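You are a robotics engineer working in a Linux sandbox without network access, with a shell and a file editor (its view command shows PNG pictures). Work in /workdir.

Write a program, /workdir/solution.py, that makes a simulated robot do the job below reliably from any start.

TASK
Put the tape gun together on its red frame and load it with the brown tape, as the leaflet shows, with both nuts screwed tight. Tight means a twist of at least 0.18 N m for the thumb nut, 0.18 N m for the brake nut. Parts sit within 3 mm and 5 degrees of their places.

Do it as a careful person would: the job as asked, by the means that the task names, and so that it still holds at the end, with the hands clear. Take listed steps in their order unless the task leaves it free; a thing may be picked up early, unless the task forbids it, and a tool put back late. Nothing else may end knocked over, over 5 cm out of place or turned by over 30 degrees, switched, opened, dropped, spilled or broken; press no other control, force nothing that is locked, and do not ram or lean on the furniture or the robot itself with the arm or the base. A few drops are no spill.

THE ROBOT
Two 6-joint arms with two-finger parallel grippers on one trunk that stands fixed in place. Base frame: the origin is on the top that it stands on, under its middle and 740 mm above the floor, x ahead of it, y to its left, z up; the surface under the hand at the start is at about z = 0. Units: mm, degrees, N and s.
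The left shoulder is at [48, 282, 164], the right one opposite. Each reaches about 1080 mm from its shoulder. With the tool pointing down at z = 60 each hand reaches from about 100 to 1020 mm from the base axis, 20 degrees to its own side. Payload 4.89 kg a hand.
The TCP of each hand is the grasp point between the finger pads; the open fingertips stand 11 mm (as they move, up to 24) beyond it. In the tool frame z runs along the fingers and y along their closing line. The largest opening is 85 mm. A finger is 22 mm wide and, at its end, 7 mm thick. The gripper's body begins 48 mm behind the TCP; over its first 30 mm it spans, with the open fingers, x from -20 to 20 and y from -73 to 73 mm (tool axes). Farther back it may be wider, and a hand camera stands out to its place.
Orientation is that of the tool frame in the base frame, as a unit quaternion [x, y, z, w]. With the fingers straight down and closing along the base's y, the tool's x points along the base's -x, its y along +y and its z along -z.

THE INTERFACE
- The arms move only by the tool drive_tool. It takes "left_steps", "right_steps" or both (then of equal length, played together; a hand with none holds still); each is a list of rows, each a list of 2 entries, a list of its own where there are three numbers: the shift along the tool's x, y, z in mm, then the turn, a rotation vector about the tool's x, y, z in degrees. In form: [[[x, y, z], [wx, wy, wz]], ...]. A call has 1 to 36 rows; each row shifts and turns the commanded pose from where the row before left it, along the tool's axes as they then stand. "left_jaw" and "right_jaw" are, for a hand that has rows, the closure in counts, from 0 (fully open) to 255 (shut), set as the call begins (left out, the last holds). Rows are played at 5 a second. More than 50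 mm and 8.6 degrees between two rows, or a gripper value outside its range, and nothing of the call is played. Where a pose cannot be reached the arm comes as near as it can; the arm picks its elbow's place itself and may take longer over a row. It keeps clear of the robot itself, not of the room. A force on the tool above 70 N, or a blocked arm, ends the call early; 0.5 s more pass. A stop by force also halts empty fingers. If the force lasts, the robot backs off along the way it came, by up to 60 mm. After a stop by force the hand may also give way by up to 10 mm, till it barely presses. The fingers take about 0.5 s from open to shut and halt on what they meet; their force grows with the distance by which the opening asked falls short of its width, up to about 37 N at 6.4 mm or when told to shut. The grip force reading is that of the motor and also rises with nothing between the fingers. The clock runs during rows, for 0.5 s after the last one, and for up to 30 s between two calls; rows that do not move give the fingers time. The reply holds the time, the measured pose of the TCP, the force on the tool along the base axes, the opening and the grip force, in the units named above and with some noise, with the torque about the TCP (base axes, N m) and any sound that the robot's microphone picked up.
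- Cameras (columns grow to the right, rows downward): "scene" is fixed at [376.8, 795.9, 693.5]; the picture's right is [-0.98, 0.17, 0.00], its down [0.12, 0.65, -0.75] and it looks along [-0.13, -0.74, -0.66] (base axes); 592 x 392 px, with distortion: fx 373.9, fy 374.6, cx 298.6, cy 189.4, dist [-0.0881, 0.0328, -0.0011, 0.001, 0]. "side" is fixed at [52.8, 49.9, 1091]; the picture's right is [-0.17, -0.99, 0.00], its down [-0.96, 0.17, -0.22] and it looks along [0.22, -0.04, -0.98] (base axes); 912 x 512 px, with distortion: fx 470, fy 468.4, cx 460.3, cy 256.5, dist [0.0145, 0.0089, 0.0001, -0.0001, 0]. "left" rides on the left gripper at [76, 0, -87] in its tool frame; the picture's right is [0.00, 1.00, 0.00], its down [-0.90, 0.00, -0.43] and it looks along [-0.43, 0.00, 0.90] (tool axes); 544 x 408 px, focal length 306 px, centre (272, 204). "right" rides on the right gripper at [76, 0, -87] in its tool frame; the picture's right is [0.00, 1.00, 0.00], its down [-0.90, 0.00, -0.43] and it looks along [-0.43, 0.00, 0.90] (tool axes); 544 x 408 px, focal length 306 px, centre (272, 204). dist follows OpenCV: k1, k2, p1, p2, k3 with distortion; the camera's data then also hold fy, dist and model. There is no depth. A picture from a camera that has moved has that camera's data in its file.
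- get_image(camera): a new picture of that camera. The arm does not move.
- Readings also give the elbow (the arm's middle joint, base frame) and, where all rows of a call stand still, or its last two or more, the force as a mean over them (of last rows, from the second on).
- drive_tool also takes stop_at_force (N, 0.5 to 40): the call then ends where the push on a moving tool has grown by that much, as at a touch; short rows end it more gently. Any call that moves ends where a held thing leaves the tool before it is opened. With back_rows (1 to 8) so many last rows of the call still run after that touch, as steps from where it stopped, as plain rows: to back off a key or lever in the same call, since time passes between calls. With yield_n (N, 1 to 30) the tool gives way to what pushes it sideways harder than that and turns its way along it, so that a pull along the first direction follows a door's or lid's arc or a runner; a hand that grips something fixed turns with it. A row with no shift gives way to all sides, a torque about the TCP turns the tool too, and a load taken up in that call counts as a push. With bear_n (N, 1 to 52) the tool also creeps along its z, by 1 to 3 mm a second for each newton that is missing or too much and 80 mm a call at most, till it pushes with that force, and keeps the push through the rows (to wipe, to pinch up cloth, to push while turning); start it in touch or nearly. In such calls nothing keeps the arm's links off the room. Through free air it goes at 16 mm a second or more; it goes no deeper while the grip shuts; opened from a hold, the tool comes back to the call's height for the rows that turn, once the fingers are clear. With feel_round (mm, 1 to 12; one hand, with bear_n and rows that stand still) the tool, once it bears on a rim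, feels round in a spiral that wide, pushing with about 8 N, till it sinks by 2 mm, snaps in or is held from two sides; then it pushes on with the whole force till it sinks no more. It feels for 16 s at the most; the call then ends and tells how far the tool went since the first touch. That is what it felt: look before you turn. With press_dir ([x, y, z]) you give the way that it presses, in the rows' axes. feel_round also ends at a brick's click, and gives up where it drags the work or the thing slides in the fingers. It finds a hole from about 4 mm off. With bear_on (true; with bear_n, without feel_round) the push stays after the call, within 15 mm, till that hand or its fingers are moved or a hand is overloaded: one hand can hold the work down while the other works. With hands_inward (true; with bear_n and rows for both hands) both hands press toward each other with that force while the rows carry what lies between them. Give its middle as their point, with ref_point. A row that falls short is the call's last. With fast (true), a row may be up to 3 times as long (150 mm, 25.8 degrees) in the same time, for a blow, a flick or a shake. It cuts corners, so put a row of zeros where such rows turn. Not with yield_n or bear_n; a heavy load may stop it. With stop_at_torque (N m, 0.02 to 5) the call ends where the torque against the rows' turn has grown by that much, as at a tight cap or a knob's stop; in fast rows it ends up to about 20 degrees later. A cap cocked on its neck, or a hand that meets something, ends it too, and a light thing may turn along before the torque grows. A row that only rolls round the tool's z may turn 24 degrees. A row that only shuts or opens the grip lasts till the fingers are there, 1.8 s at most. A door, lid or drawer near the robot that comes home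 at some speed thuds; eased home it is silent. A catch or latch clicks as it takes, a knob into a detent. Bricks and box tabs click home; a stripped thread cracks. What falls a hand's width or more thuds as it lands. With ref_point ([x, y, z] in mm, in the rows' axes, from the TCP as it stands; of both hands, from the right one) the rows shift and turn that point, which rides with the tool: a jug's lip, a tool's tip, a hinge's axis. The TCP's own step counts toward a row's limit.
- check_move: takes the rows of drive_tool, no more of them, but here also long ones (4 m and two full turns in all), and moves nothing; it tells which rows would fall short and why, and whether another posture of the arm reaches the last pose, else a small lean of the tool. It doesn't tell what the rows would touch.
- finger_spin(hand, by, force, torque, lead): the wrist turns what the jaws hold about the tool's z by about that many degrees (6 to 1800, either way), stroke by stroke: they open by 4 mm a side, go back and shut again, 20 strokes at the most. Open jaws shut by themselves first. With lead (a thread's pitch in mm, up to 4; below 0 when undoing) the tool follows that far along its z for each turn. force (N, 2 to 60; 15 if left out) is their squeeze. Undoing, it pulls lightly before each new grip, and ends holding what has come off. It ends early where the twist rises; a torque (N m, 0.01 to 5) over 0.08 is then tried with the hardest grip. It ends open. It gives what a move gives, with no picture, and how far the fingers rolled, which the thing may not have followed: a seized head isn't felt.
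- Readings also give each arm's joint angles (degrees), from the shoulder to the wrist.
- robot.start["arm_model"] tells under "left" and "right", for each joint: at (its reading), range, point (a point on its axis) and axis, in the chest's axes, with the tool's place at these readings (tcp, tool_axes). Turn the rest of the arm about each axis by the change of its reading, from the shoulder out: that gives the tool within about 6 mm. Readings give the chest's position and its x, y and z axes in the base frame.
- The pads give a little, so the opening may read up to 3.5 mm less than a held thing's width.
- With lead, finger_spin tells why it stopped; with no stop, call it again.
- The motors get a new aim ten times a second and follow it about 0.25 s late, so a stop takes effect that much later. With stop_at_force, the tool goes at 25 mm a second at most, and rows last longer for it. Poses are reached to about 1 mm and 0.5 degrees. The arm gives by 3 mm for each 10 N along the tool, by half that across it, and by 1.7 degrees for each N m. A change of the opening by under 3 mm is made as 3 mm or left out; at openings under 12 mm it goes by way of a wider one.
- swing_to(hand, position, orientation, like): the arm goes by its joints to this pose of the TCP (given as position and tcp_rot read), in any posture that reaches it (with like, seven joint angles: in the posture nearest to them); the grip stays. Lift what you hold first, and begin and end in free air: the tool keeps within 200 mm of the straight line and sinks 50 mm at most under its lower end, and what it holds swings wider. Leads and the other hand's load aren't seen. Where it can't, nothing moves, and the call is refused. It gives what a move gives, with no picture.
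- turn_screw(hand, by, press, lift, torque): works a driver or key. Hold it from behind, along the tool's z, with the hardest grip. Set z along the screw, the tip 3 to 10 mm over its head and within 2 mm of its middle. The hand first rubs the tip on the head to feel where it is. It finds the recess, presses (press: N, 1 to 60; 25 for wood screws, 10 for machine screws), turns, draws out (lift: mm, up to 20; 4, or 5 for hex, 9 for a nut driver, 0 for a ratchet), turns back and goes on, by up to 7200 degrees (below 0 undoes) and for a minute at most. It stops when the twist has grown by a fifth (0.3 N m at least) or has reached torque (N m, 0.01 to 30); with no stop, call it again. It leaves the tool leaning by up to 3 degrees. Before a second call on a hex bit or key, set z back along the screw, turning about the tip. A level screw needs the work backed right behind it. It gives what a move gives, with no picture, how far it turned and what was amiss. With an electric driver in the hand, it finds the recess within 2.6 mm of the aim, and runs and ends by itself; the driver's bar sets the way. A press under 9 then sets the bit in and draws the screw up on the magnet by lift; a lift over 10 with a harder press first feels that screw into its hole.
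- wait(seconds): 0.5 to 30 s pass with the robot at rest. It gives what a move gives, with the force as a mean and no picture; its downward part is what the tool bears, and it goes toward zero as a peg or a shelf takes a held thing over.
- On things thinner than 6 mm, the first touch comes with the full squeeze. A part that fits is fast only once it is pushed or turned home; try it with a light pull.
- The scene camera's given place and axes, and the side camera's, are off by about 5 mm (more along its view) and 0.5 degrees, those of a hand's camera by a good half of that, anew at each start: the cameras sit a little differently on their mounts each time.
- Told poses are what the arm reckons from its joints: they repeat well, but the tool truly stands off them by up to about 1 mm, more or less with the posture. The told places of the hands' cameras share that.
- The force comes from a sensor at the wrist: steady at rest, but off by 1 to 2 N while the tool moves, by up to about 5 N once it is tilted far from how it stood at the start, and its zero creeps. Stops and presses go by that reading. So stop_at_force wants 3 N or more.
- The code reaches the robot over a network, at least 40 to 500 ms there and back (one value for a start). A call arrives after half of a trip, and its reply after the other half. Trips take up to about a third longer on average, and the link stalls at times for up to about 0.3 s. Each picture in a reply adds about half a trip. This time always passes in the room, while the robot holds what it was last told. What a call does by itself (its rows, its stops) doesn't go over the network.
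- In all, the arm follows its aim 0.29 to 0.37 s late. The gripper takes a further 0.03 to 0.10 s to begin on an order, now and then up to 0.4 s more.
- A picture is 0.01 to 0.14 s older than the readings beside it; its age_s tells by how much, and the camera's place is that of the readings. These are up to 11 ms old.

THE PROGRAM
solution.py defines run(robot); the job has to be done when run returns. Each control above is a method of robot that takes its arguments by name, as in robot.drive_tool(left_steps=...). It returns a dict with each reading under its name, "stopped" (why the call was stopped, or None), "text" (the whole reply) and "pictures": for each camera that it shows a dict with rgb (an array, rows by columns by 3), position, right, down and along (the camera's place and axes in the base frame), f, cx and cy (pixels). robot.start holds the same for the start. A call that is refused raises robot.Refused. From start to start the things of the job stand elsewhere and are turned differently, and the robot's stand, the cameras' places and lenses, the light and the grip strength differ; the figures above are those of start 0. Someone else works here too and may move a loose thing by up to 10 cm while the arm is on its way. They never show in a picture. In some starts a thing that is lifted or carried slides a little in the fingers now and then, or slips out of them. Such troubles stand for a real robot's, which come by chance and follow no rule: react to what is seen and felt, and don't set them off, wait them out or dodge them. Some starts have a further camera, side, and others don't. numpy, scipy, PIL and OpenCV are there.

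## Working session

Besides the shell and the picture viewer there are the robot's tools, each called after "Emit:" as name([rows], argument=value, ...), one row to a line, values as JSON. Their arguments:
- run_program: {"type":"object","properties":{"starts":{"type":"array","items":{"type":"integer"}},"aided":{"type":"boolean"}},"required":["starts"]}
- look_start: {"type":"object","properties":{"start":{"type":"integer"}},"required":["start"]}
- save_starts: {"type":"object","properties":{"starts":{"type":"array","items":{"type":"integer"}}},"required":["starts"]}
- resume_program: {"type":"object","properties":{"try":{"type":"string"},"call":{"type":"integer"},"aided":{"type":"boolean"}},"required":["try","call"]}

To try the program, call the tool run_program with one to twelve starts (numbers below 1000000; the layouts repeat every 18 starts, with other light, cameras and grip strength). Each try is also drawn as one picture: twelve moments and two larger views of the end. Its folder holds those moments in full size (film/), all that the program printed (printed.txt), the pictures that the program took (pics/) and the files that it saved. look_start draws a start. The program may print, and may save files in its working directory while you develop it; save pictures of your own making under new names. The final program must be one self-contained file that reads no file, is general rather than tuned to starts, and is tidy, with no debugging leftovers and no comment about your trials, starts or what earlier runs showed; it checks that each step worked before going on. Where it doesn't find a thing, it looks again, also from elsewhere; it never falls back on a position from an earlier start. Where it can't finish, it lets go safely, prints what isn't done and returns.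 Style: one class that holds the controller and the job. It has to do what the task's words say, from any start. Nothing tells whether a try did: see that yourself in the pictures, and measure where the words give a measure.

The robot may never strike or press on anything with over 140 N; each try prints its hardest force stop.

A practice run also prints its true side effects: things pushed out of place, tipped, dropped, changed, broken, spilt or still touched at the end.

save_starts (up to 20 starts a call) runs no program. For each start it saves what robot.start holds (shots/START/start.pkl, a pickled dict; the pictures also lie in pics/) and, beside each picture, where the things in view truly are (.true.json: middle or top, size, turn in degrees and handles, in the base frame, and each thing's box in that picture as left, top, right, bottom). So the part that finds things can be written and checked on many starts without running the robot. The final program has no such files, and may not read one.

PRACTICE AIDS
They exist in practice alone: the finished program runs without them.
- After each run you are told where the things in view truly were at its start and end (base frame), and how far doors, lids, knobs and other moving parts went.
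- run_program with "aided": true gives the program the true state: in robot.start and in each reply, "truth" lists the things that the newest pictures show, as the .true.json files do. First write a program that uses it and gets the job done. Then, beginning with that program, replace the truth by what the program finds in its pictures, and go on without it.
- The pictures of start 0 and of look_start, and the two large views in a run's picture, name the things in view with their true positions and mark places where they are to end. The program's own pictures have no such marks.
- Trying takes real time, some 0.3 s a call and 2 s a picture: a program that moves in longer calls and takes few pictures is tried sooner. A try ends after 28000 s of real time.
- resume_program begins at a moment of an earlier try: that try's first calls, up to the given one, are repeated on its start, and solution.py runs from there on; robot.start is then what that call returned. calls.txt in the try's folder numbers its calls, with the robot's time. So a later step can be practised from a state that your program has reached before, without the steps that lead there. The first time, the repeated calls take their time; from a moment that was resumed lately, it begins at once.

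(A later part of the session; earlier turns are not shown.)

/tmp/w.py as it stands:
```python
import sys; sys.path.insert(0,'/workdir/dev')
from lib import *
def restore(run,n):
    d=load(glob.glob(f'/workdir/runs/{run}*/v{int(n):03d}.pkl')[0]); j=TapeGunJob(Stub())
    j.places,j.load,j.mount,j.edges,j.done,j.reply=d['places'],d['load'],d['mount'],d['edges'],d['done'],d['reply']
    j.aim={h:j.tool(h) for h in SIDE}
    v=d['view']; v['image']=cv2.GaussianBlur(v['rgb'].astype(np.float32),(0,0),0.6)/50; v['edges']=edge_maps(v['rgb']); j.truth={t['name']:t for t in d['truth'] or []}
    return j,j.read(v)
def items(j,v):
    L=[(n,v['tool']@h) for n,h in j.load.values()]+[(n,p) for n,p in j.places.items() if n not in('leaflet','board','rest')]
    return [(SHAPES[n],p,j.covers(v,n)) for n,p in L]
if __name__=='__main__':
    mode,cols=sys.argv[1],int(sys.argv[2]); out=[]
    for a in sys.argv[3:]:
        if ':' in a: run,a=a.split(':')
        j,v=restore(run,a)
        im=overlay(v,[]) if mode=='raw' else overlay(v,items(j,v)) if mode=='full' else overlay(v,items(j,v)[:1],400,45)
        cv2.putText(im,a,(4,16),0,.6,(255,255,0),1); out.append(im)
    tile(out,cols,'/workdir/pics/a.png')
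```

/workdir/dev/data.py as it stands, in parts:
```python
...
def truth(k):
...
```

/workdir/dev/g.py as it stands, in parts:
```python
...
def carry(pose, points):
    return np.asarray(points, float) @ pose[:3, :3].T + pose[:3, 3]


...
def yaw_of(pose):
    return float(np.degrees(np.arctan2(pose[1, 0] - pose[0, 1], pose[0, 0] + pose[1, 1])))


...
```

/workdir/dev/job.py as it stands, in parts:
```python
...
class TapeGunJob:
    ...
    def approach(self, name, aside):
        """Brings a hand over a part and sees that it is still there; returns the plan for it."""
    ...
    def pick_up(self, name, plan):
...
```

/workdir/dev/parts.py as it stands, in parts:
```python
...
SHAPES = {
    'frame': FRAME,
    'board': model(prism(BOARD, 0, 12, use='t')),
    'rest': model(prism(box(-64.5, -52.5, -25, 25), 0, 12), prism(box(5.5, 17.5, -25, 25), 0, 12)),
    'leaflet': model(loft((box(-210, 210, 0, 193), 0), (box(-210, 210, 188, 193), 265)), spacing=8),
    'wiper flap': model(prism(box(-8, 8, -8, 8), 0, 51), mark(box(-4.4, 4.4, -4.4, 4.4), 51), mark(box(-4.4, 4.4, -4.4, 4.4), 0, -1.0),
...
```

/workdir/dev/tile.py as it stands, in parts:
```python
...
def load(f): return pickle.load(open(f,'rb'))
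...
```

Emit:
run_program(starts=[39,40,41,42,43,44,45,46], aided=true)

```text
start 39: the program ran to its end; ended at 967 s after 335 calls; force stops 0; side effects: none; picture: runs/013_start39/film.png
truly, at the start (base frame, mm): wiper flap middle [302.0, 194.0, 26.0], turned -23.0 degrees; pressure roller middle [299.0, -77.0, 26.0], turned -105.0 degrees; pistol grip middle [431.0, 321.0, 22.0], turned 115.0 degrees; cheek bar middle [397.0, 157.0, 14.0], turned -104.0 degrees; tape hub middle [158.0, 7.0, 26.0], turned 124.0 degrees; parcel tape middle [566.0, -418.0, 24.0], turned 156.0 degrees; brake disc middle [108.0, -266.0, 5.0], turned -142.0 degrees; thumb nut middle [476.0, 111.0, 8.0], turned 54.0 degrees; brake nut middle [455.0, -306.0, 8.0], turned 123.0 degrees; leaflet middle [632.0, 2.0, 133.0], turned -90.0 degrees; rib rest middle [397.0, 157.0, 6.0], turned -14.0 degrees; tape gun frame middle [431.0, -48.0, 52.0], turned -90.0 degrees
truly, at the end (base frame, mm): wiper flap middle [409.0, 15.0, 42.0], turned -90.0 degrees; pressure roller middle [387.0, -18.0, 42.0], turned -134.0 degrees; pistol grip middle [334.0, -79.0, 46.0], turned -90.0 degrees; cheek bar middle [388.0, -36.0, 70.0], turned -90.0 degrees; tape hub middle [458.0, -93.0, 42.0], turned 0.0 degrees; parcel tape middle [457.0, -93.0, 43.0], turned -100.0 degrees; brake disc middle [457.0, -93.0, 73.0], turned -112.0 degrees; thumb nut middle [387.0, -59.0, 80.0], turned -40.0 degrees; brake nut middle [458.0, -94.0, 86.0], turned 92.0 degrees
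done 9 time 966.5 cpu 23

start 40: the program ran to its end; ended at 980 s after 335 calls; force stops 0; side effects: none; picture: runs/013_start40/film.png
truly, at the start (base frame, mm): wiper flap middle [220.0, 87.0, 26.0], turned 58.0 degrees; pressure roller middle [227.0, -157.0, 26.0], turned 28.0 degrees; pistol grip middle [438.0, 362.0, 22.0], turned -67.0 degrees; cheek bar middle [397.0, 114.0, 14.0], turned -62.0 degrees; tape hub middle [186.0, -53.0, 26.0], turned 107.0 degrees; parcel tape middle [383.0, -404.0, 24.0], turned -136.0 degrees; brake disc middle [270.0, -366.0, 5.0], turned 164.0 degrees; thumb nut middle [161.0, 202.0, 8.0], turned -19.0 degrees; brake nut middle [233.0, -438.0, 8.0], turned -1.0 degrees; leaflet middle [575.0, -46.0, 133.0], turned -90.0 degrees; rib rest middle [397.0, 114.0, 6.0], turned 28.0 degrees; tape gun frame middle [381.0, -98.0, 52.0], turned -90.0 degrees
truly, at the end (base frame, mm): wiper flap middle [358.0, -33.0, 42.0], turned -88.0 degrees; pressure roller middle [337.0, -68.0, 42.0], turned 20.0 degrees; pistol grip middle [284.0, -128.0, 46.0], turned -89.0 degrees; cheek bar middle [338.0, -85.0, 70.0], turned -89.0 degrees; tape hub middle [408.0, -141.0, 42.0], turned 91.0 degrees; parcel tape middle [408.0, -141.0, 43.0], turned -137.0 degrees; brake disc middle [407.0, -142.0, 73.0], turned -178.0 degrees; thumb nut middle [338.0, -108.0, 80.0], turned -116.0 degrees; brake nut middle [408.0, -142.0, 86.0], turned -12.0 degrees
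The brake nut: the hand cannot go down to it.
The brake nut: the fingers met something on the way down.
done 9 time 980.0 cpu 24

start 41: the program ran to its end; ended at 936 s after 360 calls; force stops 0; side effects: none; picture: runs/013_start41/film.png
truly, at the start (base frame, mm): wiper flap middle [252.0, 137.0, 26.0], turned -101.0 degrees; pressure roller middle [170.0, 132.0, 26.0], turned 19.0 degrees; pistol grip middle [344.0, 314.0, 22.0], turned -76.0 degrees; cheek bar middle [330.0, 189.0, 14.0], turned -92.0 degrees; tape hub middle [229.0, -40.0, 26.0], turned -162.0 degrees; parcel tape middle [265.0, -300.0, 24.0], turned -22.0 degrees; brake disc middle [460.0, -227.0, 5.0], turned 34.0 degrees; thumb nut middle [158.0, 325.0, 8.0], turned 70.0 degrees; brake nut middle [371.0, -199.0, 8.0], turned 82.0 degrees; leaflet middle [634.0, 78.0, 133.0], turned -92.0 degrees; rib rest middle [330.0, 189.0, 6.0], turned -2.0 degrees; tape gun frame middle [431.0, -48.0, 52.0], turned -90.0 degrees
truly, at the end (base frame, mm): wiper flap middle [410.0, 15.0, 42.0], turned -90.0 degrees; pressure roller middle [387.0, -18.0, 42.0], turned 35.0 degrees; pistol grip middle [333.0, -79.0, 46.0], turned -90.0 degrees; cheek bar middle [388.0, -35.0, 70.0], turned -90.0 degrees; tape hub middle [457.0, -93.0, 42.0], turned -180.0 degrees; parcel tape middle [457.0, -93.0, 43.0], turned 22.0 degrees; brake disc middle [456.0, -93.0, 73.0], turned 31.0 degrees; thumb nut middle [387.0, -58.0, 80.0], turned -68.0 degrees; brake nut middle [457.0, -93.0, 86.0], turned 71.0 degrees
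done 9 time 936.2 cpu 26

start 42: the program ran to its end; ended at 790 s after 363 calls; force stops 0; side effects: none; picture: runs/013_start42/film.png
truly, at the start (base frame, mm): wiper flap middle [175.0, 126.0, 26.0], turned -173.0 degrees; pressure roller middle [183.0, 40.0, 26.0], turned -18.0 degrees; pistol grip middle [82.0, 230.0, 22.0], turned 161.0 degrees; cheek bar middle [310.0, 139.0, 14.0], turned -99.0 degrees; tape hub middle [55.0, -292.0, 26.0], turned -53.0 degrees; parcel tape middle [397.0, -359.0, 24.0], turned 17.0 degrees; brake disc middle [334.0, -240.0, 5.0], turned -95.0 degrees; thumb nut middle [189.0, -249.0, 8.0], turned 6.0 degrees; leaflet middle [478.0, -31.0, 133.0], turned -89.0 degrees; tape gun frame middle [281.0, -98.0, 52.0], turned -90.0 degrees; rib rest middle [310.0, 139.0, 6.0], turned -9.0 degrees
truly, at the end (base frame, mm): wiper flap middle [259.0, -34.0, 42.0], turned -89.0 degrees; pressure roller middle [238.0, -68.0, 42.0], turned -43.0 degrees; pistol grip middle [184.0, -128.0, 46.0], turned -89.0 degrees; cheek bar middle [239.0, -85.0, 70.0], turned -89.0 degrees; tape hub middle [56.0, -291.0, 26.0], turned -53.0 degrees; parcel tape middle [397.0, -359.0, 24.0], turned 17.0 degrees; brake disc middle [334.0, -240.0, 5.0], turned -95.0 degrees; thumb nut middle [238.0, -108.0, 80.0], turned 18.0 degrees; brake nut middle [171.0, -349.0, 8.0], turned 115.0 degrees
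The thumb nut: there is no clear way.
The thumb nut: there is no clear way.
The tape hub: the fingers did not close on it as they should.
The tape hub: the fingers did not close on it as they should.
The tape hub: the fingers did not close on it as they should.
The tape hub: the fingers did not close on it as they should.
The tape hub: the fingers did not close on it as they should.
The tape hub: the fingers did not close on it as they should.
The tape hub: the fingers did not close on it as they should.
The tape hub: the fingers did not close on it as they should.
Stopped: the tape hub could not be fitted. Not done: tape hub, parcel tape, brake disc, brake nut.
done 5 time 789.5 cpu 28

start 43: the program ran to its end; ended at 1027 s after 529 calls; force stops 0; side effects: none; picture: runs/013_start43/film.png
truly, at the start (base frame, mm): wiper flap middle [211.0, 69.0, 26.0], turned -138.0 degrees; pressure roller middle [316.0, 470.0, 26.0], turned 79.0 degrees; pistol grip middle [255.0, 302.0, 22.0], turned 30.0 degrees; cheek bar middle [415.0, 263.0, 14.0], turned -69.0 degrees; tape hub middle [159.0, -154.0, 26.0], turned 144.0 degrees; parcel tape middle [419.0, -218.0, 24.0], turned 65.0 degrees; brake disc middle [249.0, -353.0, 5.0], turned 137.0 degrees; thumb nut middle [343.0, 173.0, 8.0], turned -44.0 degrees; brake nut middle [260.0, -64.0, 8.0], turned 176.0 degrees; leaflet middle [634.0, 78.0, 133.0], turned -91.0 degrees; rib rest middle [415.0, 263.0, 6.0], turned 21.0 degrees; tape gun frame middle [431.0, 2.0, 52.0], turned -90.0 degrees
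truly, at the end (base frame, mm): wiper flap middle [410.0, 65.0, 42.0], turned -90.0 degrees; pressure roller middle [388.0, 31.0, 42.0], turned -37.0 degrees; pistol grip middle [335.0, -29.0, 46.0], turned -90.0 degrees; cheek bar middle [389.0, 15.0, 70.0], turned -90.0 degrees; tape hub middle [247.0, 79.0, 26.0], turned -179.0 degrees; parcel tape middle [419.0, -218.0, 24.0], turned 65.0 degrees; brake disc middle [249.0, -353.0, 5.0], turned 137.0 degrees; thumb nut middle [389.0, -9.0, 80.0], turned -115.0 degrees; brake nut middle [260.0, -64.0, 8.0], turned 176.0 degrees
The pistol grip: it does not go onto its pin.
The tape hub: it does not go onto its pin.
The tape hub: it does not go onto its pin.
The tape hub: the fingers did not close on it as they should.
The tape hub: the fingers did not close on it as they should.
The tape hub: the fingers did not close on it as they should.
The tape hub: the fingers did not close on it as they should.
The tape hub: the fingers did not close on it as they should.
The tape hub: the fingers did not close on it as they should.
Stopped: the tape hub could not be fitted. Not done: tape hub, parcel tape, brake disc, brake nut.
done 5 time 1026.7 cpu 34

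start 44: the program ran to its end; ended at 1032 s after 517 calls; force stops 0; side effects: none; picture: runs/013_start44/film.png
truly, at the start (base frame, mm): wiper flap middle [326.0, 127.0, 26.0], turned -175.0 degrees; pressure roller middle [86.0, 27.0, 26.0], turned -78.0 degrees; pistol grip middle [395.0, 328.0, 22.0], turned 37.0 degrees; cheek bar middle [460.0, 131.0, 14.0], turned -66.0 degrees; tape hub middle [234.0, -272.0, 26.0], turned 24.0 degrees; parcel tape middle [460.0, -459.0, 24.0], turned -66.0 degrees; brake disc middle [191.0, -62.0, 5.0], turned -73.0 degrees; thumb nut middle [319.0, 48.0, 8.0], turned -173.0 degrees; brake nut middle [331.0, -307.0, 8.0], turned 124.0 degrees; leaflet middle [630.0, -63.0, 133.0], turned -90.0 degrees; tape gun frame middle [431.0, -98.0, 52.0], turned -90.0 degrees; rib rest middle [460.0, 131.0, 6.0], turned 24.0 degrees
truly, at the end (base frame, mm): wiper flap middle [422.0, -78.0, 42.0], turned -104.0 degrees; pressure roller middle [394.0, -105.0, 43.0], turned 159.0 degrees; pistol grip middle [186.0, 97.0, 22.0], turned 32.0 degrees; cheek bar middle [459.0, 134.0, 14.0], turned -66.0 degrees; tape hub middle [234.0, -272.0, 26.0], turned 24.0 degrees; parcel tape middle [460.0, -459.0, 24.0], turned -66.0 degrees; brake disc middle [191.0, -62.0, 5.0], turned -73.0 degrees; thumb nut middle [319.0, 48.0, 8.0], turned -173.0 degrees; brake nut middle [331.0, -309.0, 8.0], turned 124.0 degrees
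The pistol grip: it slipped out of the fingers.
The pistol grip: it does not go onto its pin.
The pistol grip: it does not go onto its pin.
The pistol grip: it does not go onto its pin.
The pistol grip: the hand was held up.
solution.py:275: RuntimeWarning: invalid value encountered in arcsin
  55 - np.degrees(np.abs(np.arcsin((axis * inward).sum(1))))], 0)
Stopped: the pistol grip could not be fitted. Not done: pistol grip, cheek bar, thumb nut, tape hub, parcel tape, brake disc, brake nut.
done 2 time 1032.3 cpu 38

start 45: the program ran to its end; ended at 960 s after 316 calls; force stops 0; side effects: none; picture: runs/013_start45/film.png
truly, at the start (base frame, mm): wiper flap middle [258.0, 84.0, 26.0], turned 98.0 degrees; pressure roller middle [333.0, 317.0, 26.0], turned 97.0 degrees; pistol grip middle [107.0, 182.0, 22.0], turned -173.0 degrees; cheek bar middle [349.0, 142.0, 14.0], turned -96.0 degrees; tape hub middle [207.0, -233.0, 26.0], turned -110.0 degrees; parcel tape middle [294.0, -409.0, 24.0], turned 146.0 degrees; brake disc middle [308.0, -212.0, 5.0], turned -108.0 degrees; thumb nut middle [259.0, 224.0, 8.0], turned 88.0 degrees; brake nut middle [377.0, -217.0, 8.0], turned -137.0 degrees; leaflet middle [531.0, 11.0, 133.0], turned -88.0 degrees; rib rest middle [349.0, 142.0, 6.0], turned -6.0 degrees; tape gun frame middle [331.0, -48.0, 52.0], turned -90.0 degrees
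truly, at the end (base frame, mm): wiper flap middle [308.0, 16.0, 42.0], turned -89.0 degrees; pressure roller middle [287.0, -18.0, 42.0], turned 107.0 degrees; pistol grip middle [234.0, -79.0, 46.0], turned -89.0 degrees; cheek bar middle [288.0, -35.0, 70.0], turned -89.0 degrees; tape hub middle [359.0, -93.0, 42.0], turned -88.0 degrees; parcel tape middle [359.0, -92.0, 43.0], turned 146.0 degrees; brake disc middle [358.0, -93.0, 73.0], turned -92.0 degrees; thumb nut middle [288.0, -58.0, 80.0], turned 34.0 degrees; brake nut middle [359.0, -92.0, 86.0], turned -167.0 degrees
done 9 time 960.2 cpu 24

start 46: the program ran to its end; ended at 1011 s after 337 calls; force stops 0; side effects: none; picture: runs/013_start46/film.png
truly, at the start (base frame, mm): wiper flap middle [269.0, 28.0, 26.0], turned 47.0 degrees; pressure roller middle [285.0, 116.0, 26.0], turned 1.0 degrees; pistol grip middle [269.0, 259.0, 22.0], turned 7.0 degrees; cheek bar middle [453.0, 154.0, 14.0], turned -79.0 degrees; tape hub middle [584.0, -280.0, 26.0], turned 87.0 degrees; parcel tape middle [352.0, -420.0, 24.0], turned -53.0 degrees; brake disc middle [308.0, -176.0, 5.0], turned 148.0 degrees; thumb nut middle [244.0, -65.0, 8.0], turned -34.0 degrees; brake nut middle [227.0, -417.0, 8.0], turned -3.0 degrees; leaflet middle [632.0, 2.0, 133.0], turned -90.0 degrees; tape gun frame middle [431.0, -48.0, 52.0], turned -90.0 degrees; rib rest middle [453.0, 154.0, 6.0], turned 11.0 degrees
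truly, at the end (base frame, mm): wiper flap middle [408.0, 15.0, 42.0], turned -89.0 degrees; pressure roller middle [387.0, -19.0, 42.0], turned -43.0 degrees; pistol grip middle [334.0, -79.0, 46.0], turned -89.0 degrees; cheek bar middle [388.0, -35.0, 70.0], turned -89.0 degrees; tape hub middle [458.0, -93.0, 42.0], turned 91.0 degrees; parcel tape middle [458.0, -93.0, 43.0], turned -51.0 degrees; brake disc middle [458.0, -93.0, 73.0], turned 151.0 degrees; thumb nut middle [388.0, -59.0, 80.0], turned -90.0 degrees; brake nut middle [458.0, -93.0, 86.0], turned -66.0 degrees
The brake nut: the hand cannot go down to it.
done 9 time 1011.1 cpu 23
```

```bash
cd /workdir; cat > /tmp/lg.sh <<'E'
#!/bin/bash
# run from to
cut -c1-${4:-150} /workdir/runs/$1*/log.txt | grep -v "best_fit\| find \|approach.*->\|pick_up.*\.\.\.\|approach.*\.\.\." | sed 's/stopped in row/row/; s/ hand)//; s/drive_tool //' | awk -v a=$2 -v b=$3 '$1>=a && $1<=b'
E
chmod +x /tmp/lg.sh; /tmp/lg.sh 013_start42 230 275; echo; /tmp/lg.sh 013_start43 140 480 | grep -v "look v"
```

```text
 230   397   approach thumb nut False RAISED there is no clear way
 230   397   recover  ...
 230   397     choose thumb nut False -> {hand:left grasp:<0.0 0.0 27.6 y-60.0 t0.0> opening:50 place:<239.4 -108.3 72.1 y-0.7 t0.0> final:True}
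 231   400   approach thumb nut False RAISED there is no clear way
 231   400   recover  ...
 231   400     choose thumb nut False -> {hand:left grasp:<0.0 0.0 27.6 y-90.0 t0.0> opening:50 place:<239.4 -108.3 72.1 y29.3 t0.0> final:True}
 238   415     look v040 left <188.9 -248.7 105.3 y-89.9 t0.3> w85.3
 238   415     sight thumb nut view -> True
 242   425     lower left <188.9 -248.4 27.5 y-89.6 t0.0> -> 0.16
 244   430   put_on_pin thumb nut left <0.0 0.0 0.0 y120.0 t0.0> ...
 248   434     look v041 left <239.0 -108.3 129.5 y-61.0 t0.2> w27.5
 248   434       in hand thumb nut: shift [-0.1 -0.1  0.4] turn [-0.1 -0.3 -0. ]
 250   438    ! left [238.8, -107.3, 105.0] F[1.1, 0.3, -0.2] w27.5 row 9 (left: touch
 250   438     lower left <239.2 -107.6 98.8 y-60.7 t0.6> -> 6.16
 252   441   screw_down thumb nut left ...
 254   507    ! finger_spin left [238.6, -108.2, 104.4] F[-0.1, 0.8, -0.1] w41.3 fingers rolled: 1050.0
 255   569    ! finger_spin left [239.1, -107.5, 102.0] F[-0.2, 0.5, 0.4] w41.3 fingers rolled: 900.0
 256   604    ! finger_spin left [239.0, -107.8, 101.0] F[0.0, 1.2, 0.7] w41.6 fingers rolled: 226.0 / stopped: the twist at the wrist rose to the tor
 256   604   inspect thumb nut left ...
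 260   608     look v042 left <239.2 -107.7 128.9 y-27.4 t0.4> w85.3
 260   608   inspect thumb nut left -> ([ 0.1  0.4 -0.9] 1.30 1.47)
 260   608 install tape hub ...
 260   608     choose tape hub False -> {hand:left grasp:<2.9 2.9 52.1 y-135.0 t24.0> opening:49 place:<309.1 -141.8 16.1 y90.7 t0.0> final:True}
 268   621     look v043 left <57.1 -288.3 110.6 y-98.8 t23.9> w85.3
 268   621     sight tape hub view -> True
 272   630     lower left <56.6 -287.8 52.1 y-98.3 t24.0> -> -0.10
 273   632   pick_up tape hub {hand:left grasp:<2.9 2.9 52.1 y-135.0 t24.0> opening:49 place:<309.1 -141.8 16.1 y90.7 t0.0> final:True} RAISED the fin
 273   632   recover  ...
 275   636     choose tape hub False -> {hand:left grasp:<2.9 2.9 52.1 y-135.0 t24.0> opening:49 place:<309.1 -141.8 16.1 y90.7 t0.0> final:True}

 143   259     sight pistol grip view -> True
 147   269     lower right <251.2 307.7 28.6 y-47.6 t0.0> -> -1.40
 149   274   put_on_pin pistol grip right <0.0 0.0 0.0 y0.0 t0.0> ...
 155   292       in hand pistol grip: shift [-1.2 -1.2  2.5] turn [-0.1 -0.8  0.6]
 158   295       in hand pistol grip: shift [-1.3 -0.   0. ] turn [ 0.5 -0.9  0. ]
 160   299    ! right [344.9, -28.5, 96.8] F[0.3, -0.2, -0.5] w38.8 row 12 (right: touch
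 160   299     lower right <344.2 -28.3 52.8 y-167.1 t1.7> -> 44.00
 163   302       in hand pistol grip: shift [0. 0. 0.] turn [0. 0. 0.]
 165   306    ! right [344.7, -28.2, 97.3] F[0.1, -0.5, 0.7] w38.8 row 12 (right: touch
 165   306     lower right <344.5 -28.3 52.8 y-166.9 t1.7> -> 44.50
 168   309       in hand pistol grip: shift [0. 0. 0.] turn [0. 0. 0.]
 170   314    ! right [346.1, -28.3, 97.2] F[1.2, -0.1, 0.7] w38.8 row 12 (right: touch
 170   314     lower right <345.8 -28.3 52.8 y-167.0 t1.7> -> 44.40
 173   317       in hand pistol grip: shift [0. 0. 0.] turn [0. 0. 0.]
 176   319       in hand pistol grip: shift [0. 0. 0.] turn [0. 0. 0.]
 178   324    ! right [342.8, -28.0, 96.8] F[-0.2, 0.1, 0.7] w38.8 row 12 (right: touch
 178   324     lower right <342.8 -28.3 52.8 y-167.0 t1.7> -> 44.00
 181   327       in hand pistol grip: shift [0. 0. 0.] turn [0. 0. 0.]
 184   329       in hand pistol grip: shift [0. 0. 0.] turn [0. 0. 0.]
 186   334    ! right [344.7, -26.8, 97.0] F[0.6, -0.1, 0.5] w38.8 row 12 (right: touch
 186   334     lower right <344.4 -26.9 52.8 y-167.0 t1.7> -> 44.21
 189   337       in hand pistol grip: shift [0. 0. 0.] turn [0. 0. 0.]
 192   339       in hand pistol grip: shift [0. 0. 0.] turn [0. 0. 0.]
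 194   344    ! right [344.7, -29.8, 96.6] F[0.8, 0.2, 1.0] w38.8 row 12 (right: touch
 194   344     lower right <344.3 -29.4 52.8 y-167.1 t1.7> -> 43.81
 195   346   put_on_pin pistol grip right <0.0 0.0 0.0 y0.0 t0.0> RAISED it does not go onto its pin
 195   346   recover  ...
 196   347     put_down pistol grip right <180.2 133.5 0.0 y-89.9 t0.0> ...
 200   352         in hand pistol grip: shift [0. 0. 0.] turn [0. 0. 0.]
 202   360    ! right [135.8, 112.6, 29.5] F[0.2, -0.1, 1.1] w38.8 row 23 (right: touch
 202   360       lower right <135.4 112.3 26.4 y-167.0 t1.7> -> 3.13
 205   365     choose pistol grip False -> {hand:right grasp:<21.0 -48.0 28.6 y-77.5 t0.0> opening:61 place:<389.2 -6.7 23.9 y-90.0 t0.0> final:True}
 212   372     sight pistol grip view -> True
 216   383     lower right <128.9 111.7 28.6 y-166.5 t0.0> -> 0.85
 218   387   put_on_pin pistol grip right <0.0 0.0 0.0 y0.0 t0.0> ...
 222   393       in hand pistol grip: shift [-0.1 -0.8  0.3] turn [ 0.1 -0.4  0.4]
 224   400     lower right <341.5 -28.6 52.4 y-167.0 t0.3> -> 0.31
 226   404   inspect pistol grip right ...
 230   410   inspect pistol grip right -> ([0.1 0.5 1.2] 1.18 1.53)
 230   410 install cheek bar ...
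 230   410     choose cheek bar False -> {hand:right grasp:<-22.0 0.0 16.6 y180.0 t0.0> opening:50 place:<389.4 -7.0 67.9 y-89.9 t0.0> final:True}
 237   420     sight cheek bar view -> True
 241   431     lower right <417.1 261.1 28.6 y110.5 t0.0> -> 0.95
 243   436   put_on_pin cheek bar right <0.0 0.0 0.0 y0.0 t0.0> ...
 247   442       in hand cheek bar: shift [ 0.1 -1.2  0.3] turn [ 0.1  0.  -0.1]
 249   446     lower right <387.7 14.6 84.5 y90.1 t0.3> -> 1.81
 251   449   inspect cheek bar right ...
 255   455   inspect cheek bar right -> ([-0.5 -0.5  0.3] 1.27 1.37)
 255   455 install thumb nut ...
 255   455     choose thumb nut False -> {hand:left grasp:<0.0 0.0 27.6 y-15.0 t0.0> opening:50 place:<389.9 -8.5 71.9 y-29.9 t0.0> final:True}
 264   470     sight thumb nut view -> True
 268   480     lower left <342.8 172.8 27.5 y-13.7 t0.0> -> -0.30
 270   485   put_on_pin thumb nut left <0.0 0.0 0.0 y60.0 t0.0> ...
 274   491       in hand thumb nut: shift [-0.9 -0.   1. ] turn [-0.1 -1.4  0. ]
 277   495    ! left [388.7, -9.1, 111.6] F[0.8, 0.5, 0.1] w28.0 row 7 (left: touch
 277   495     lower left <389.0 -8.7 98.7 y-44.4 t1.2> -> 12.85
 280   498       in hand thumb nut: shift [ 0.1  0.1 -0.1] turn [-0.  -0.2  0. ]
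 282   502    ! left [387.8, -8.1, 105.0] F[0.9, 0.1, 1.0] w28.0 row 9 (left: touch
 282   502     lower left <387.7 -7.7 98.6 y-44.4 t1.4> -> 6.40
 284   505   screw_down thumb nut left ...
 286   570    ! finger_spin left [387.3, -8.1, 104.9] F[0.7, 0.0, 0.0] w42.0 fingers rolled: 1040.0
 287   632    ! finger_spin left [387.4, -7.4, 101.7] F[0.2, 0.1, 0.1] w42.0 fingers rolled: 900.0
 288   666    ! finger_spin left [388.1, -7.4, 100.4] F[0.1, -0.2, -0.1] w42.4 fingers rolled: 253.0 / stopped: the twist at the wrist rose to the tor
 288   666   inspect thumb nut left ...
 292   672   inspect thumb nut left -> ([ 0.5  0.8 -1.7] 1.07 1.46)
 292   672 install tape hub ...
 292   672     choose tape hub False -> {hand:left grasp:<0.0 0.0 49.6 y-135.0 t0.0> opening:49 place:<458.1 -41.4 15.9 y91.1 t0.1> final:True}
 299   682     sight tape hub view -> True
 303   691     lower left <158.5 -153.3 49.6 y-80.9 t0.0> -> -0.12
 305   696   put_on_pin tape hub left <0.0 0.0 0.0 y-180.0 t0.0> ...
 309   702       in hand tape hub: shift [-0.5  0.2  1.5] turn [ 0.1  3.7 -0.1]
 312   706       in hand tape hub: shift [-0.2  0.3  0.2] turn [-0.4  0.1 -0.3]
 314   710    ! left [456.4, -40.3, 119.1] F[-0.5, -0.2, -1.8] w26.7 row 14 (left: touch
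 314   710     lower left <456.8 -40.0 65.8 y-44.4 t3.8> -> 53.28
 318   714       in hand tape hub: shift [ 0.7 -0.2 -1.4] turn [-1.  -0.7  0.6]
 320   719    ! left [457.8, -40.4, 116.7] F[-0.2, -0.1, -1.3] w26.7 row 14 (left: touch
 320   719     lower left <458.1 -41.3 64.5 y-44.1 t3.4> -> 52.22
 323   722       in hand tape hub: shift [ 0. -0. -0.] turn [-0.1 -0.   0.1]
 325   725    ! left [459.4, -41.6, 144.0] F[-1.5, 0.6, 0.5] w26.7 row 5 (left: touch
 325   725     lower left <460.1 -42.2 64.4 y-44.4 t3.4> -> 79.57
 328   728       in hand tape hub: shift [ 0. -0.  0.] turn [-0.1  0.1  0.1]
 331   730       in hand tape hub: shift [ 0.1  0.  -0.1] turn [ 0.1 -0.1 -0.1]
 333   733    ! left [457.4, -42.5, 143.6] F[0.4, -0.4, -0.8] w26.7 row 5 (left: touch
 333   733     lower left <456.8 -42.6 64.3 y-44.5 t3.8> -> 79.30
 336   736       in hand tape hub: shift [-0.1 -0.   0.1] turn [0.  0.1 0.1]
 339   738       in hand tape hub: shift [ 0.1  0.  -0.1] turn [-0.1  0.  -0. ]
 341   743    ! left [458.2, -41.2, 119.6] F[0.0, -0.2, -0.6] w26.7 row 12 (left: touch
 341   743     lower left <458.5 -41.4 64.1 y-44.9 t6.4> -> 55.50
 344   746       in hand tape hub: shift [-0. -0.  0.] turn [ 0.1 -0.1 -0. ]
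 347   749       in hand tape hub: shift [ 0. -0. -0.] turn [-0.   0.   0.1]
 349   752    ! left [459.0, -44.4, 146.5] F[0.2, 0.2, 0.7] w26.7 row 3 (left: touch
 349   752     lower left <458.8 -43.9 61.8 y-46.1 t16.3> -> 84.67
 350   753   put_on_pin tape hub left <0.0 0.0 0.0 y-180.0 t0.0> RAISED it does not go onto its pin
 350   753   recover  ...
 351   754     put_down tape hub left <240.0 80.0 0.0 y89.7 t0.0> ...
 355   760         in hand tape hub: shift [ 0.1 -0.  -0.2] turn [-0.2 -0.1  0.1]
 358   768    ! left [241.0, 80.4, 56.2] F[-0.2, -0.1, 0.9] w26.7 row 21 (left: touch
 358   768       lower left <240.1 80.8 45.8 y-44.9 t3.4> -> 10.43
 361   773     choose tape hub False -> {hand:right grasp:<0.0 0.0 49.6 y-45.0 t0.0> opening:49 place:<458.9 -43.2 15.3 y89.7 t16.0> final:True}
 369   787     sight tape hub view -> True
 369   787     choose tape hub False -> {hand:right grasp:<0.0 0.0 49.6 y-45.0 t0.0> opening:49 place:<458.9 -43.2 15.3 y89.7 t16.0> final:True}
 374   793     sight tape hub view -> True
 378   802     lower right <241.9 76.9 49.6 y44.0 t0.0> -> 0.20
 380   807   put_on_pin tape hub right <0.0 0.0 0.0 y180.0 t0.0> ...
 384   813       in hand tape hub: shift [-0.5 -0.6  2. ] turn [ 1.   4.4 -0.6]
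 388   817       in hand tape hub: shift [ 0.5 -0.3 -1.5] turn [ 0.2 -0.8  0.1]
 391   821    ! right [459.0, -41.4, 145.1] F[1.3, -0.3, 1.9] w26.7 row 3 (right: touch
 391   821     lower right <458.6 -41.7 57.4 y47.1 t27.6> -> 87.73
 394   824       in hand tape hub: shift [ 0.6 -0.3 -1.3] turn [ 0.2 -0.7  0.3]
 397   828    ! right [459.0, -41.0, 145.1] F[1.0, -0.3, 1.7] w26.7 row 3 (right: touch
 397   828     lower right <459.1 -41.0 56.2 y47.4 t27.5> -> 88.87
 400   830       in hand tape hub: shift [ 0.3 -0.1 -0.4] turn [0.1 0.  0.1]
 403   834    ! right [461.1, -40.6, 145.0] F[0.9, 0.0, 1.6] w26.7 row 3 (right: touch
 403   834     lower right <460.8 -40.8 55.9 y47.4 t27.5> -> 89.09
 406   836       in hand tape hub: shift [ 0.1 -0.2 -0.1] turn [-0.3  0.1  0.6]
 410   840       in hand tape hub: shift [-0.1  0.   0. ] turn [-0. -0. -0.]
 413   844    ! right [457.5, -39.4, 144.7] F[1.0, 0.1, 1.2] w26.7 row 3 (right: touch
 413   844     lower right <457.5 -40.5 55.9 y48.0 t27.5> -> 88.84
 416   846       in hand tape hub: shift [ 0.1  0.1 -0.1] turn [ 0.6  0.3 -0.3]
 420   850       in hand tape hub: shift [ 0.  0. -0.] turn [ 0.1  0.  -0.1]
 423   854    ! right [459.4, -38.4, 144.9] F[1.7, -1.1, 1.7] w26.7 row 3 (right: touch
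 423   854     lower right <459.3 -39.3 55.7 y47.6 t27.6> -> 89.16
 427   858       in hand tape hub: shift [-0.  -0.   0.2] turn [ 0.   0.7 -0. ]
 431   862       in hand tape hub: shift [ 0.1 -0.  -0.3] turn [ 0.1 -0.2  0. ]
 434   866    ! right [459.2, -43.0, 144.4] F[1.7, 0.1, 0.2] w26.7 row 3 (right: touch
 434   866     lower right <459.2 -42.3 55.6 y47.7 t27.6> -> 88.78
 435   867   put_on_pin tape hub right <0.0 0.0 0.0 y180.0 t0.0> RAISED it does not go onto its pin
 435   867   recover  ...
 435   867     put_down tape hub right <240.0 80.0 0.0 y89.8 t0.0> ...
 439   873         in hand tape hub: shift [ 0.1 -0.  -0.1] turn [-0.  -0.1  0. ]
 441   880    ! right [239.2, 80.3, 54.4] F[1.2, 0.3, 1.5] w26.7 row 21 (right: touch
 441   880       lower right <239.5 80.2 44.2 y44.8 t4.2> -> 10.17
 444   885     choose tape hub False -> {hand:right grasp:<2.9 -2.9 52.1 y-45.0 t24.0> opening:49 place:<459.8 -40.9 14.1 y89.5 t27.3> final:True}
 449   891     sight tape hub view -> True
 449   891     choose tape hub False -> {hand:right grasp:<2.9 -2.9 52.1 y-45.0 t24.0> opening:49 place:<459.8 -40.9 14.1 y89.5 t27.3> final:True}
 454   896     sight tape hub view -> True
 458   905     lower right <242.9 83.7 52.1 y46.0 t24.0> -> -0.28
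 459   908   pick_up tape hub {hand:right grasp:<2.9 -2.9 52.1 y-45.0 t24.0> opening:49 place:<459.8 -40.9 14.1 y89.5 t27.3> final:True} RAISED the fi
 459   908   recover  ...
 462   913     choose tape hub False -> {hand:right grasp:<2.9 -2.9 52.1 y-45.0 t24.0> opening:49 place:<459.8 -40.9 14.1 y89.5 t27.3> final:True}
 467   918     sight tape hub view -> True
 471   927     lower right <244.4 83.8 52.1 y45.8 t24.0> -> -0.39
 472   929   pick_up tape hub {hand:right grasp:<2.9 -2.9 52.1 y-45.0 t24.0> opening:49 place:<459.8 -40.9 14.1 y89.5 t27.3> final:True} RAISED the fi
 472   929   recover  ...
 475   935     choose tape hub False -> {hand:right grasp:<2.9 -2.9 52.1 y-45.0 t24.0> opening:49 place:<459.8 -40.9 14.1 y89.5 t27.3> final:True}
 480   939     sight tape hub view -> True
```

```bash
cd /workdir; grep "look v" runs/013_start43/log.txt | awk '$1>140 && $1<230' | cut -c1-100; python3 /tmp/w.py full 2 013_start43:27 28 29 39
```

```text
 143   259     look v025 right <252.3 307.3 105.4 y-47.4 t0.3> w85.3
 155   292     look v026 right <341.2 -28.3 128.7 y-167.7 t0.2> w38.8
 158   295     look v027 right <343.7 -29.0 124.1 y-167.1 t0.5> w38.8
 163   302     look v028 right <344.1 -28.6 128.2 y-166.8 t1.3> w38.8
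 168   309     look v029 right <344.3 -28.7 127.8 y-166.8 t1.7> w38.8
 173   317     look v030 right <345.4 -28.5 128.0 y-167.3 t1.2> w38.8
 176   319     look v031 right <342.5 -28.3 123.7 y-167.3 t1.2> w38.8
 181   327     look v032 right <343.0 -28.8 128.1 y-166.9 t1.3> w38.8
 184   329     look v033 right <344.2 -26.9 124.4 y-166.9 t1.3> w38.8
 189   337     look v034 right <343.8 -27.0 128.6 y-167.3 t1.4> w38.8
 192   339     look v035 right <344.5 -29.8 124.2 y-167.3 t1.4> w38.8
 200   352       look v036 right <135.3 112.7 103.6 y-167.0 t1.6> w38.8
 212   372     look v037 right <132.7 113.0 105.2 y-167.4 t0.7> w84.4
 222   393     look v038 right <341.2 -27.1 131.4 y-167.4 t0.2> w39.2
```

```bash
cd /workdir; python3 /tmp/w.py full 2 013_start43:26 27 28 38
```

```text
(no output)
```

View /workdir/pics/a.png

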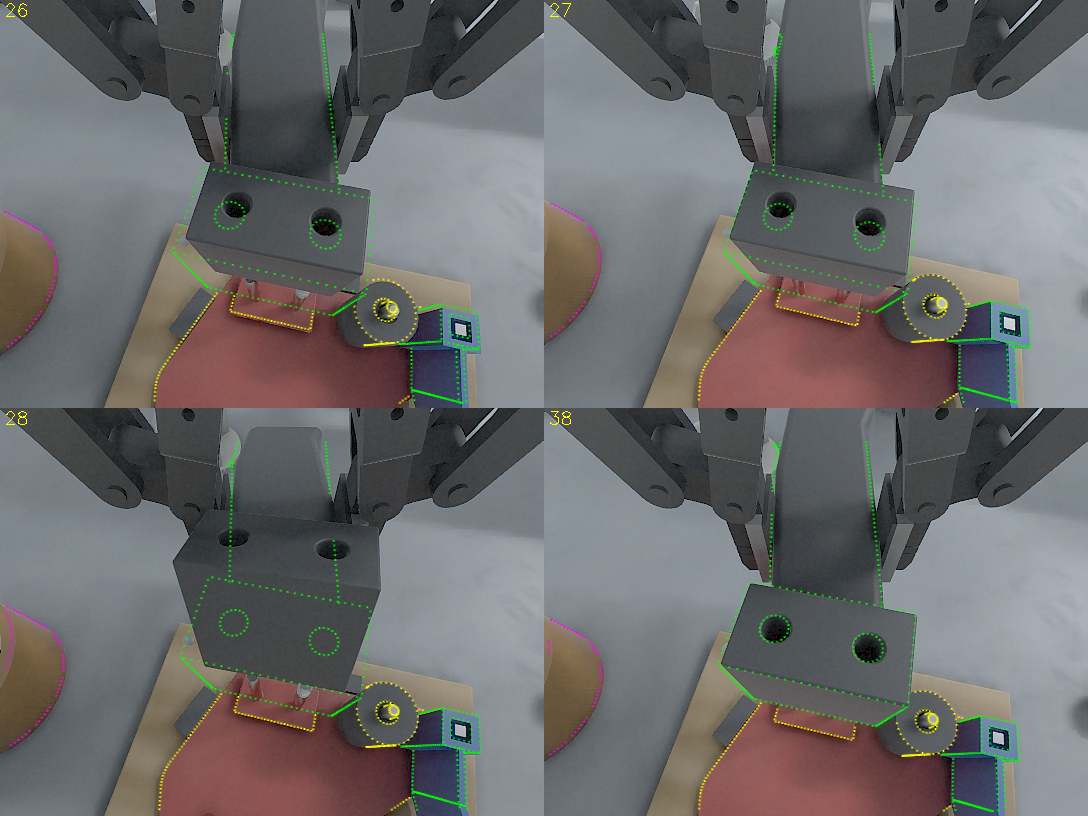

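```bash
cd /workdir; cat > /tmp/t.py <<'E'
import sys; sys.path.insert(0,'/tmp')
from w import *
np.set_printoptions(precision=1,suppress=True,linewidth=200)
run,name=sys.argv[1:3]
for n in sys.argv[3:]:
    j,v=restore(run,n); t=j.truth.get(name)
    p=j.places.get(name); 
    if p is None: p=[v['tool']@h for m,h in j.load.values() if m==name]; p=p[0] if p else None
    print(n,'believed',None if p is None else (carry(p,SHAPES[name]['centre']),round(yaw_of(p),1)),'truth',t and {k:t[k] for k in t if k not in('box','name')})
E
python3 /tmp/t.py 013_start43 'pistol grip' 25 26 27 28 37 38;  /tmp/lg.sh 013_start44 150 260 
```

```text
25 believed (array([253.9, 302.1,  22. ]), 30.1) truth {'centre': [255.0, 302.0, 22.0], 'size': [62.0, 133.0, 44.0], 'yaw': 30.0, 'tilt': 0, 'foot_top_z': [0.0, 44.0]}
26 believed (array([335. , -27.5, 123.2]), -90.0) truth {'centre': [327.0, -29.0, 121.0], 'size': [62.0, 133.0, 44.0], 'yaw': -90.0, 'tilt': 2, 'foot_top_z': [97.0, 146.0]}
27 believed (array([336.1, -27.3, 116. ]), -89.9) truth {'centre': [330.0, -30.0, 116.0], 'size': [62.0, 133.0, 44.0], 'yaw': -89.0, 'tilt': 2, 'foot_top_z': [92.0, 140.0]}
28 believed (array([335.4, -27.3, 119.9]), -89.7) truth {'centre': [326.0, -31.0, 119.0], 'size': [62.0, 133.0, 44.0], 'yaw': -88.0, 'tilt': 18, 'foot_top_z': [76.0, 162.0]}
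37 believed (array([127.2, 113.6,  21.9]), -89.9) truth {'centre': [121.0, 111.0, 22.0], 'size': [62.0, 133.0, 44.0], 'yaw': -89.0, 'tilt': 0, 'foot_top_z': [0.0, 44.0]}
38 believed (array([335.7, -26. , 123.8]), -89.9) truth {'centre': [334.0, -27.0, 123.0], 'size': [62.0, 133.0, 44.0], 'yaw': -90.0, 'tilt': 1, 'foot_top_z': [101.0, 146.0]}
 150   313     look v026 left <339.1 -128.4 130.9 y-167.7 t0.6> w38.1
 150   313       in hand pistol grip: shift [-0.   0.3  0.8] turn [0.  0.7 0.6]
 153   319    ! left [340.7, -128.6, 105.0] F[0.0, 0.4, 0.9] w0.0 row 6 (left: the held thing left the tool; the commanded
 153   319     lower left <339.6 -128.7 52.2 y-167.0 t1.1> RAISED it slipped out of the fingers
 153   319   put_on_pin pistol grip left <0.0 0.0 0.0 y0.0 t0.0> RAISED it slipped out of the fingers
 153   319   recover  ...
 154   321   search pistol grip ...
 158   331     look v027 left <389.8 267.9 449.8 y0.1 t0.2> w9.9
 162   336     look v028 left <430.8 272.8 450.2 y0.1 t24.8> w9.9
 166   342     look v029 left <399.9 58.9 450.1 y0.0 t15.0> w9.9
 170   348     look v030 left <169.9 81.3 450.6 y-0.0 t25.0> w9.9
 175   354     look v031 right <390.1 -267.9 450.4 y-0.2 t0.1> w85.2
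 179   359     look v032 right <431.2 -272.6 450.4 y-0.1 t24.8> w85.2
 183   365     look v033 right <399.7 -59.8 450.2 y0.2 t14.7> w85.2
 189   375     look v034 right <169.2 -81.1 449.4 y-0.1 t24.9> w85.2
 189   375     choose pistol grip False -> {hand:left grasp:<21.0 -48.0 28.6 y-77.5 t0.0> opening:50 place:<388.2 -108.0 24.0 y-90.1 t0.0> final:True}
 196   395     look v035 left <453.0 50.6 105.7 y-174.4 t0.5> w85.2
 196   395     sight pistol grip view -> True
 200   407     lower left <451.7 50.4 28.7 y-174.2 t0.0> -> 1.20
 202   412   put_on_pin pistol grip left <0.0 0.0 0.0 y0.0 t0.0> ...
 206   418     look v036 left <340.9 -128.4 131.9 y-167.9 t0.1> w39.3
 206   418       in hand pistol grip: shift [ 0.1  0.4 -0.2] turn [ 0.  -0.3 -0.1]
 208   424    ! left [340.7, -128.9, 96.9] F[0.0, 0.6, -0.1] w39.3 row 12 (left: touch
 208   424     lower left <340.2 -128.4 52.4 y-167.8 t0.7> -> 44.51
 211   427     look v037 left <340.5 -128.0 127.5 y-167.9 t0.3> w39.3
 211   427       in hand pistol grip: shift [0.8 0.5 1. ] turn [ 0.7  1.9 -1. ]
 213   433    ! left [340.0, -129.3, 97.5] F[0.7, 0.2, -1.0] w39.3 row 12 (left: touch
 213   433     lower left <339.7 -128.6 53.2 y-168.8 t1.5> -> 44.30
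 216   436     look v038 left <339.5 -128.2 128.5 y-169.0 t1.3> w39.3
 216   436       in hand pistol grip: shift [-0.7  0.2  1.4] turn [ 0.3 -0.7  0. ]
 219   439     look v039 left <341.9 -128.4 126.0 y-168.5 t0.9> w39.3
 219   439       in hand pistol grip: shift [0.5 0.1 1.3] turn [ 0.4  1.2 -0.2]
 221   445    ! left [341.4, -127.7, 98.2] F[-0.7, 0.6, 0.5] w39.3 row 12 (left: touch
 221   445     lower left <341.5 -128.0 55.9 y-169.1 t2.3> -> 42.35
 224   448     look v040 left <341.5 -127.4 131.3 y-169.4 t2.1> w39.3
 224   448       in hand pistol grip: shift [-0.3 -0.1 -0.3] turn [ 0.2 -0.6  0. ]
 227   452     look v041 left <339.4 -128.1 127.1 y-168.9 t1.9> w39.3
 227   452       in hand pistol grip: shift [ 0.3 -0.2 -0.3] turn [ 0.1  0.3 -0.4]
 229   457    ! left [338.0, -128.0, 96.0] F[-0.2, 0.3, 0.4] w39.3 row 13 (left: touch
 229   457     lower left <338.3 -128.3 55.3 y-169.4 t2.3> -> 40.68
 232   461     look v042 left <338.7 -128.7 131.1 y-169.4 t2.3> w39.3
 232   461       in hand pistol grip: shift [ 0.1 -0.8  1. ] turn [0.2 0.3 0. ]
 234   466    ! left [340.2, -128.4, 97.7] F[0.8, 1.0, -0.8] w39.3 row 13 (left: touch
 234   466     lower left <340.0 -128.1 56.3 y-169.2 t2.7> -> 41.39
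 237   469     look v043 left <339.9 -127.6 131.6 y-169.3 t2.3> w39.3
 237   469       in hand pistol grip: shift [-0.  -0.   2.2] turn [0.2 0.7 0.2]
 240   473     look v044 left <341.0 -130.4 129.9 y-169.3 t3.1> w39.3
 240   473       in hand pistol grip: shift [-0.1 -0.3 -0.7] turn [ 0.1 -0.4 -0.2]
 242   479    ! left [339.5, -131.0, 96.6] F[-1.4, 1.6, 1.9] w39.3 row 14 (left: touch
 242   479     lower left <340.1 -130.9 57.8 y-169.3 t3.1> -> 38.77
 243   481   put_on_pin pistol grip left <0.0 0.0 0.0 y0.0 t0.0> RAISED it does not go onto its pin
 243   481   recover  ...
 244   482     put_down pistol grip left <140.2 133.5 0.0 y-90.4 t0.0> ...
 248   489       look v045 left <93.3 112.8 109.3 y-169.7 t2.3> w39.3
 248   489         in hand pistol grip: shift [0.6 0.2 0.2] turn [ 0.2  1.  -0. ]
 250   497    ! left [93.8, 112.3, 34.6] F[-0.1, 0.2, -1.0] w39.3 row 23 (left: touch
 250   497       lower left <92.2 113.3 31.5 y-169.7 t4.0> -> 3.06
 253   503     choose pistol grip False -> {hand:left grasp:<21.0 -48.0 28.6 y-77.5 t0.0> opening:61 place:<387.6 -108.7 24.0 y-90.0 t0.0> final:True}
 258   509     look v046 left <93.7 111.4 105.3 y-167.8 t0.3> w85.2
 258   509     sight pistol grip view -> True
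 258   509     choose pistol grip False -> {hand:left grasp:<21.0 -48.0 28.6 y-77.5 t0.0> opening:61 place:<387.6 -108.7 24.0 y-90.0 t0.0> final:True}
```

```bash
cd /workdir; python3 /tmp/t.py 013_start44 'pistol grip' 25 26 35 36 37 38 | cut -c1-220; /tmp/lg.sh 013_start44 125 150;  python3 /tmp/w.py full 2 013_start44:26 35 36 37
```

```text
25 believed (array([394.3, 329. ,  22. ]), 36.7) truth {'centre': [395.0, 328.0, 22.0], 'size': [62.0, 133.0, 44.0], 'yaw': 37.0, 'tilt': 0, 'foot_top_z': [0.0, 44.0]}
26 believed (array([ 334.2, -126.9,  123.9]), -90.3) truth {'centre': [410.0, -110.0, 107.0], 'size': [62.0, 133.0, 44.0], 'yaw': -86.0, 'tilt': 7, 'foot_top_z': [77.0, 137.0]}
35 believed (array([447.1,  52.2,  22.1]), -96.8) truth {'centre': [446.0, 52.0, 22.0], 'size': [62.0, 133.0, 44.0], 'yaw': -96.0, 'tilt': 0, 'foot_top_z': [0.0, 44.0]}
36 believed (array([ 334.8, -127.4,  123.9]), -90.3) truth {'centre': [335.0, -128.0, 124.0], 'size': [62.0, 133.0, 44.0], 'yaw': -90.0, 'tilt': 0, 'foot_top_z': [101.0, 146.0]}
37 believed (array([ 334.6, -127.4,  119.6]), -90.2) truth {'centre': [329.0, -129.0, 120.0], 'size': [62.0, 133.0, 44.0], 'yaw': -89.0, 'tilt': 25, 'foot_top_z': [70.0, 170.0]}
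38 believed (array([ 334.3, -128. ,  119.7]), -90.2) truth {'centre': [328.0, -129.0, 121.0], 'size': [62.0, 133.0, 44.0], 'yaw': -90.0, 'tilt': 24, 'foot_top_z': [73.0, 170.0]}
 126   255     look v023 left <387.7 -71.3 139.8 y-90.4 t24.1> w26.7
 126   255       in hand pressure roller: shift [-1.   0.2  0.4] turn [-0.   0.9 -0. ]
 128   263    ! left [387.3, -70.4, 64.8] F[0.8, 0.2, 2.0] w26.7 row 25 (left: touch
 128   263     lower left <387.6 -71.2 63.0 y-90.5 t22.9> -> 1.80
 130   267   inspect pressure roller left ...
 134   274     look v024 left <387.3 -70.4 130.8 y-90.4 t22.8> w85.2
 134   274   inspect pressure roller left -> ([-0.5  0.   1. ] 0.29 1.44)
 134   274 install pistol grip ...
 134   274     choose pistol grip False -> {hand:left grasp:<21.0 -48.0 28.6 y-77.5 t0.0> opening:61 place:<387.6 -107.3 24.0 y-90.2 t0.0> final:True}
 139   284     look v025 left <392.5 334.5 104.6 y-41.1 t0.2> w85.2
 139   284     sight pistol grip view -> True
 143   296     lower left <391.1 333.8 28.6 y-41.1 t0.0> -> 0.33
 145   301   put_on_pin pistol grip left <0.0 0.0 0.0 y0.0 t0.0> ...
 150   313     look v026 left <339.1 -128.4 130.9 y-167.7 t0.6> w38.1
 150   313       in hand pistol grip: shift [-0.   0.3  0.8] turn [0.  0.7 0.6]
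```

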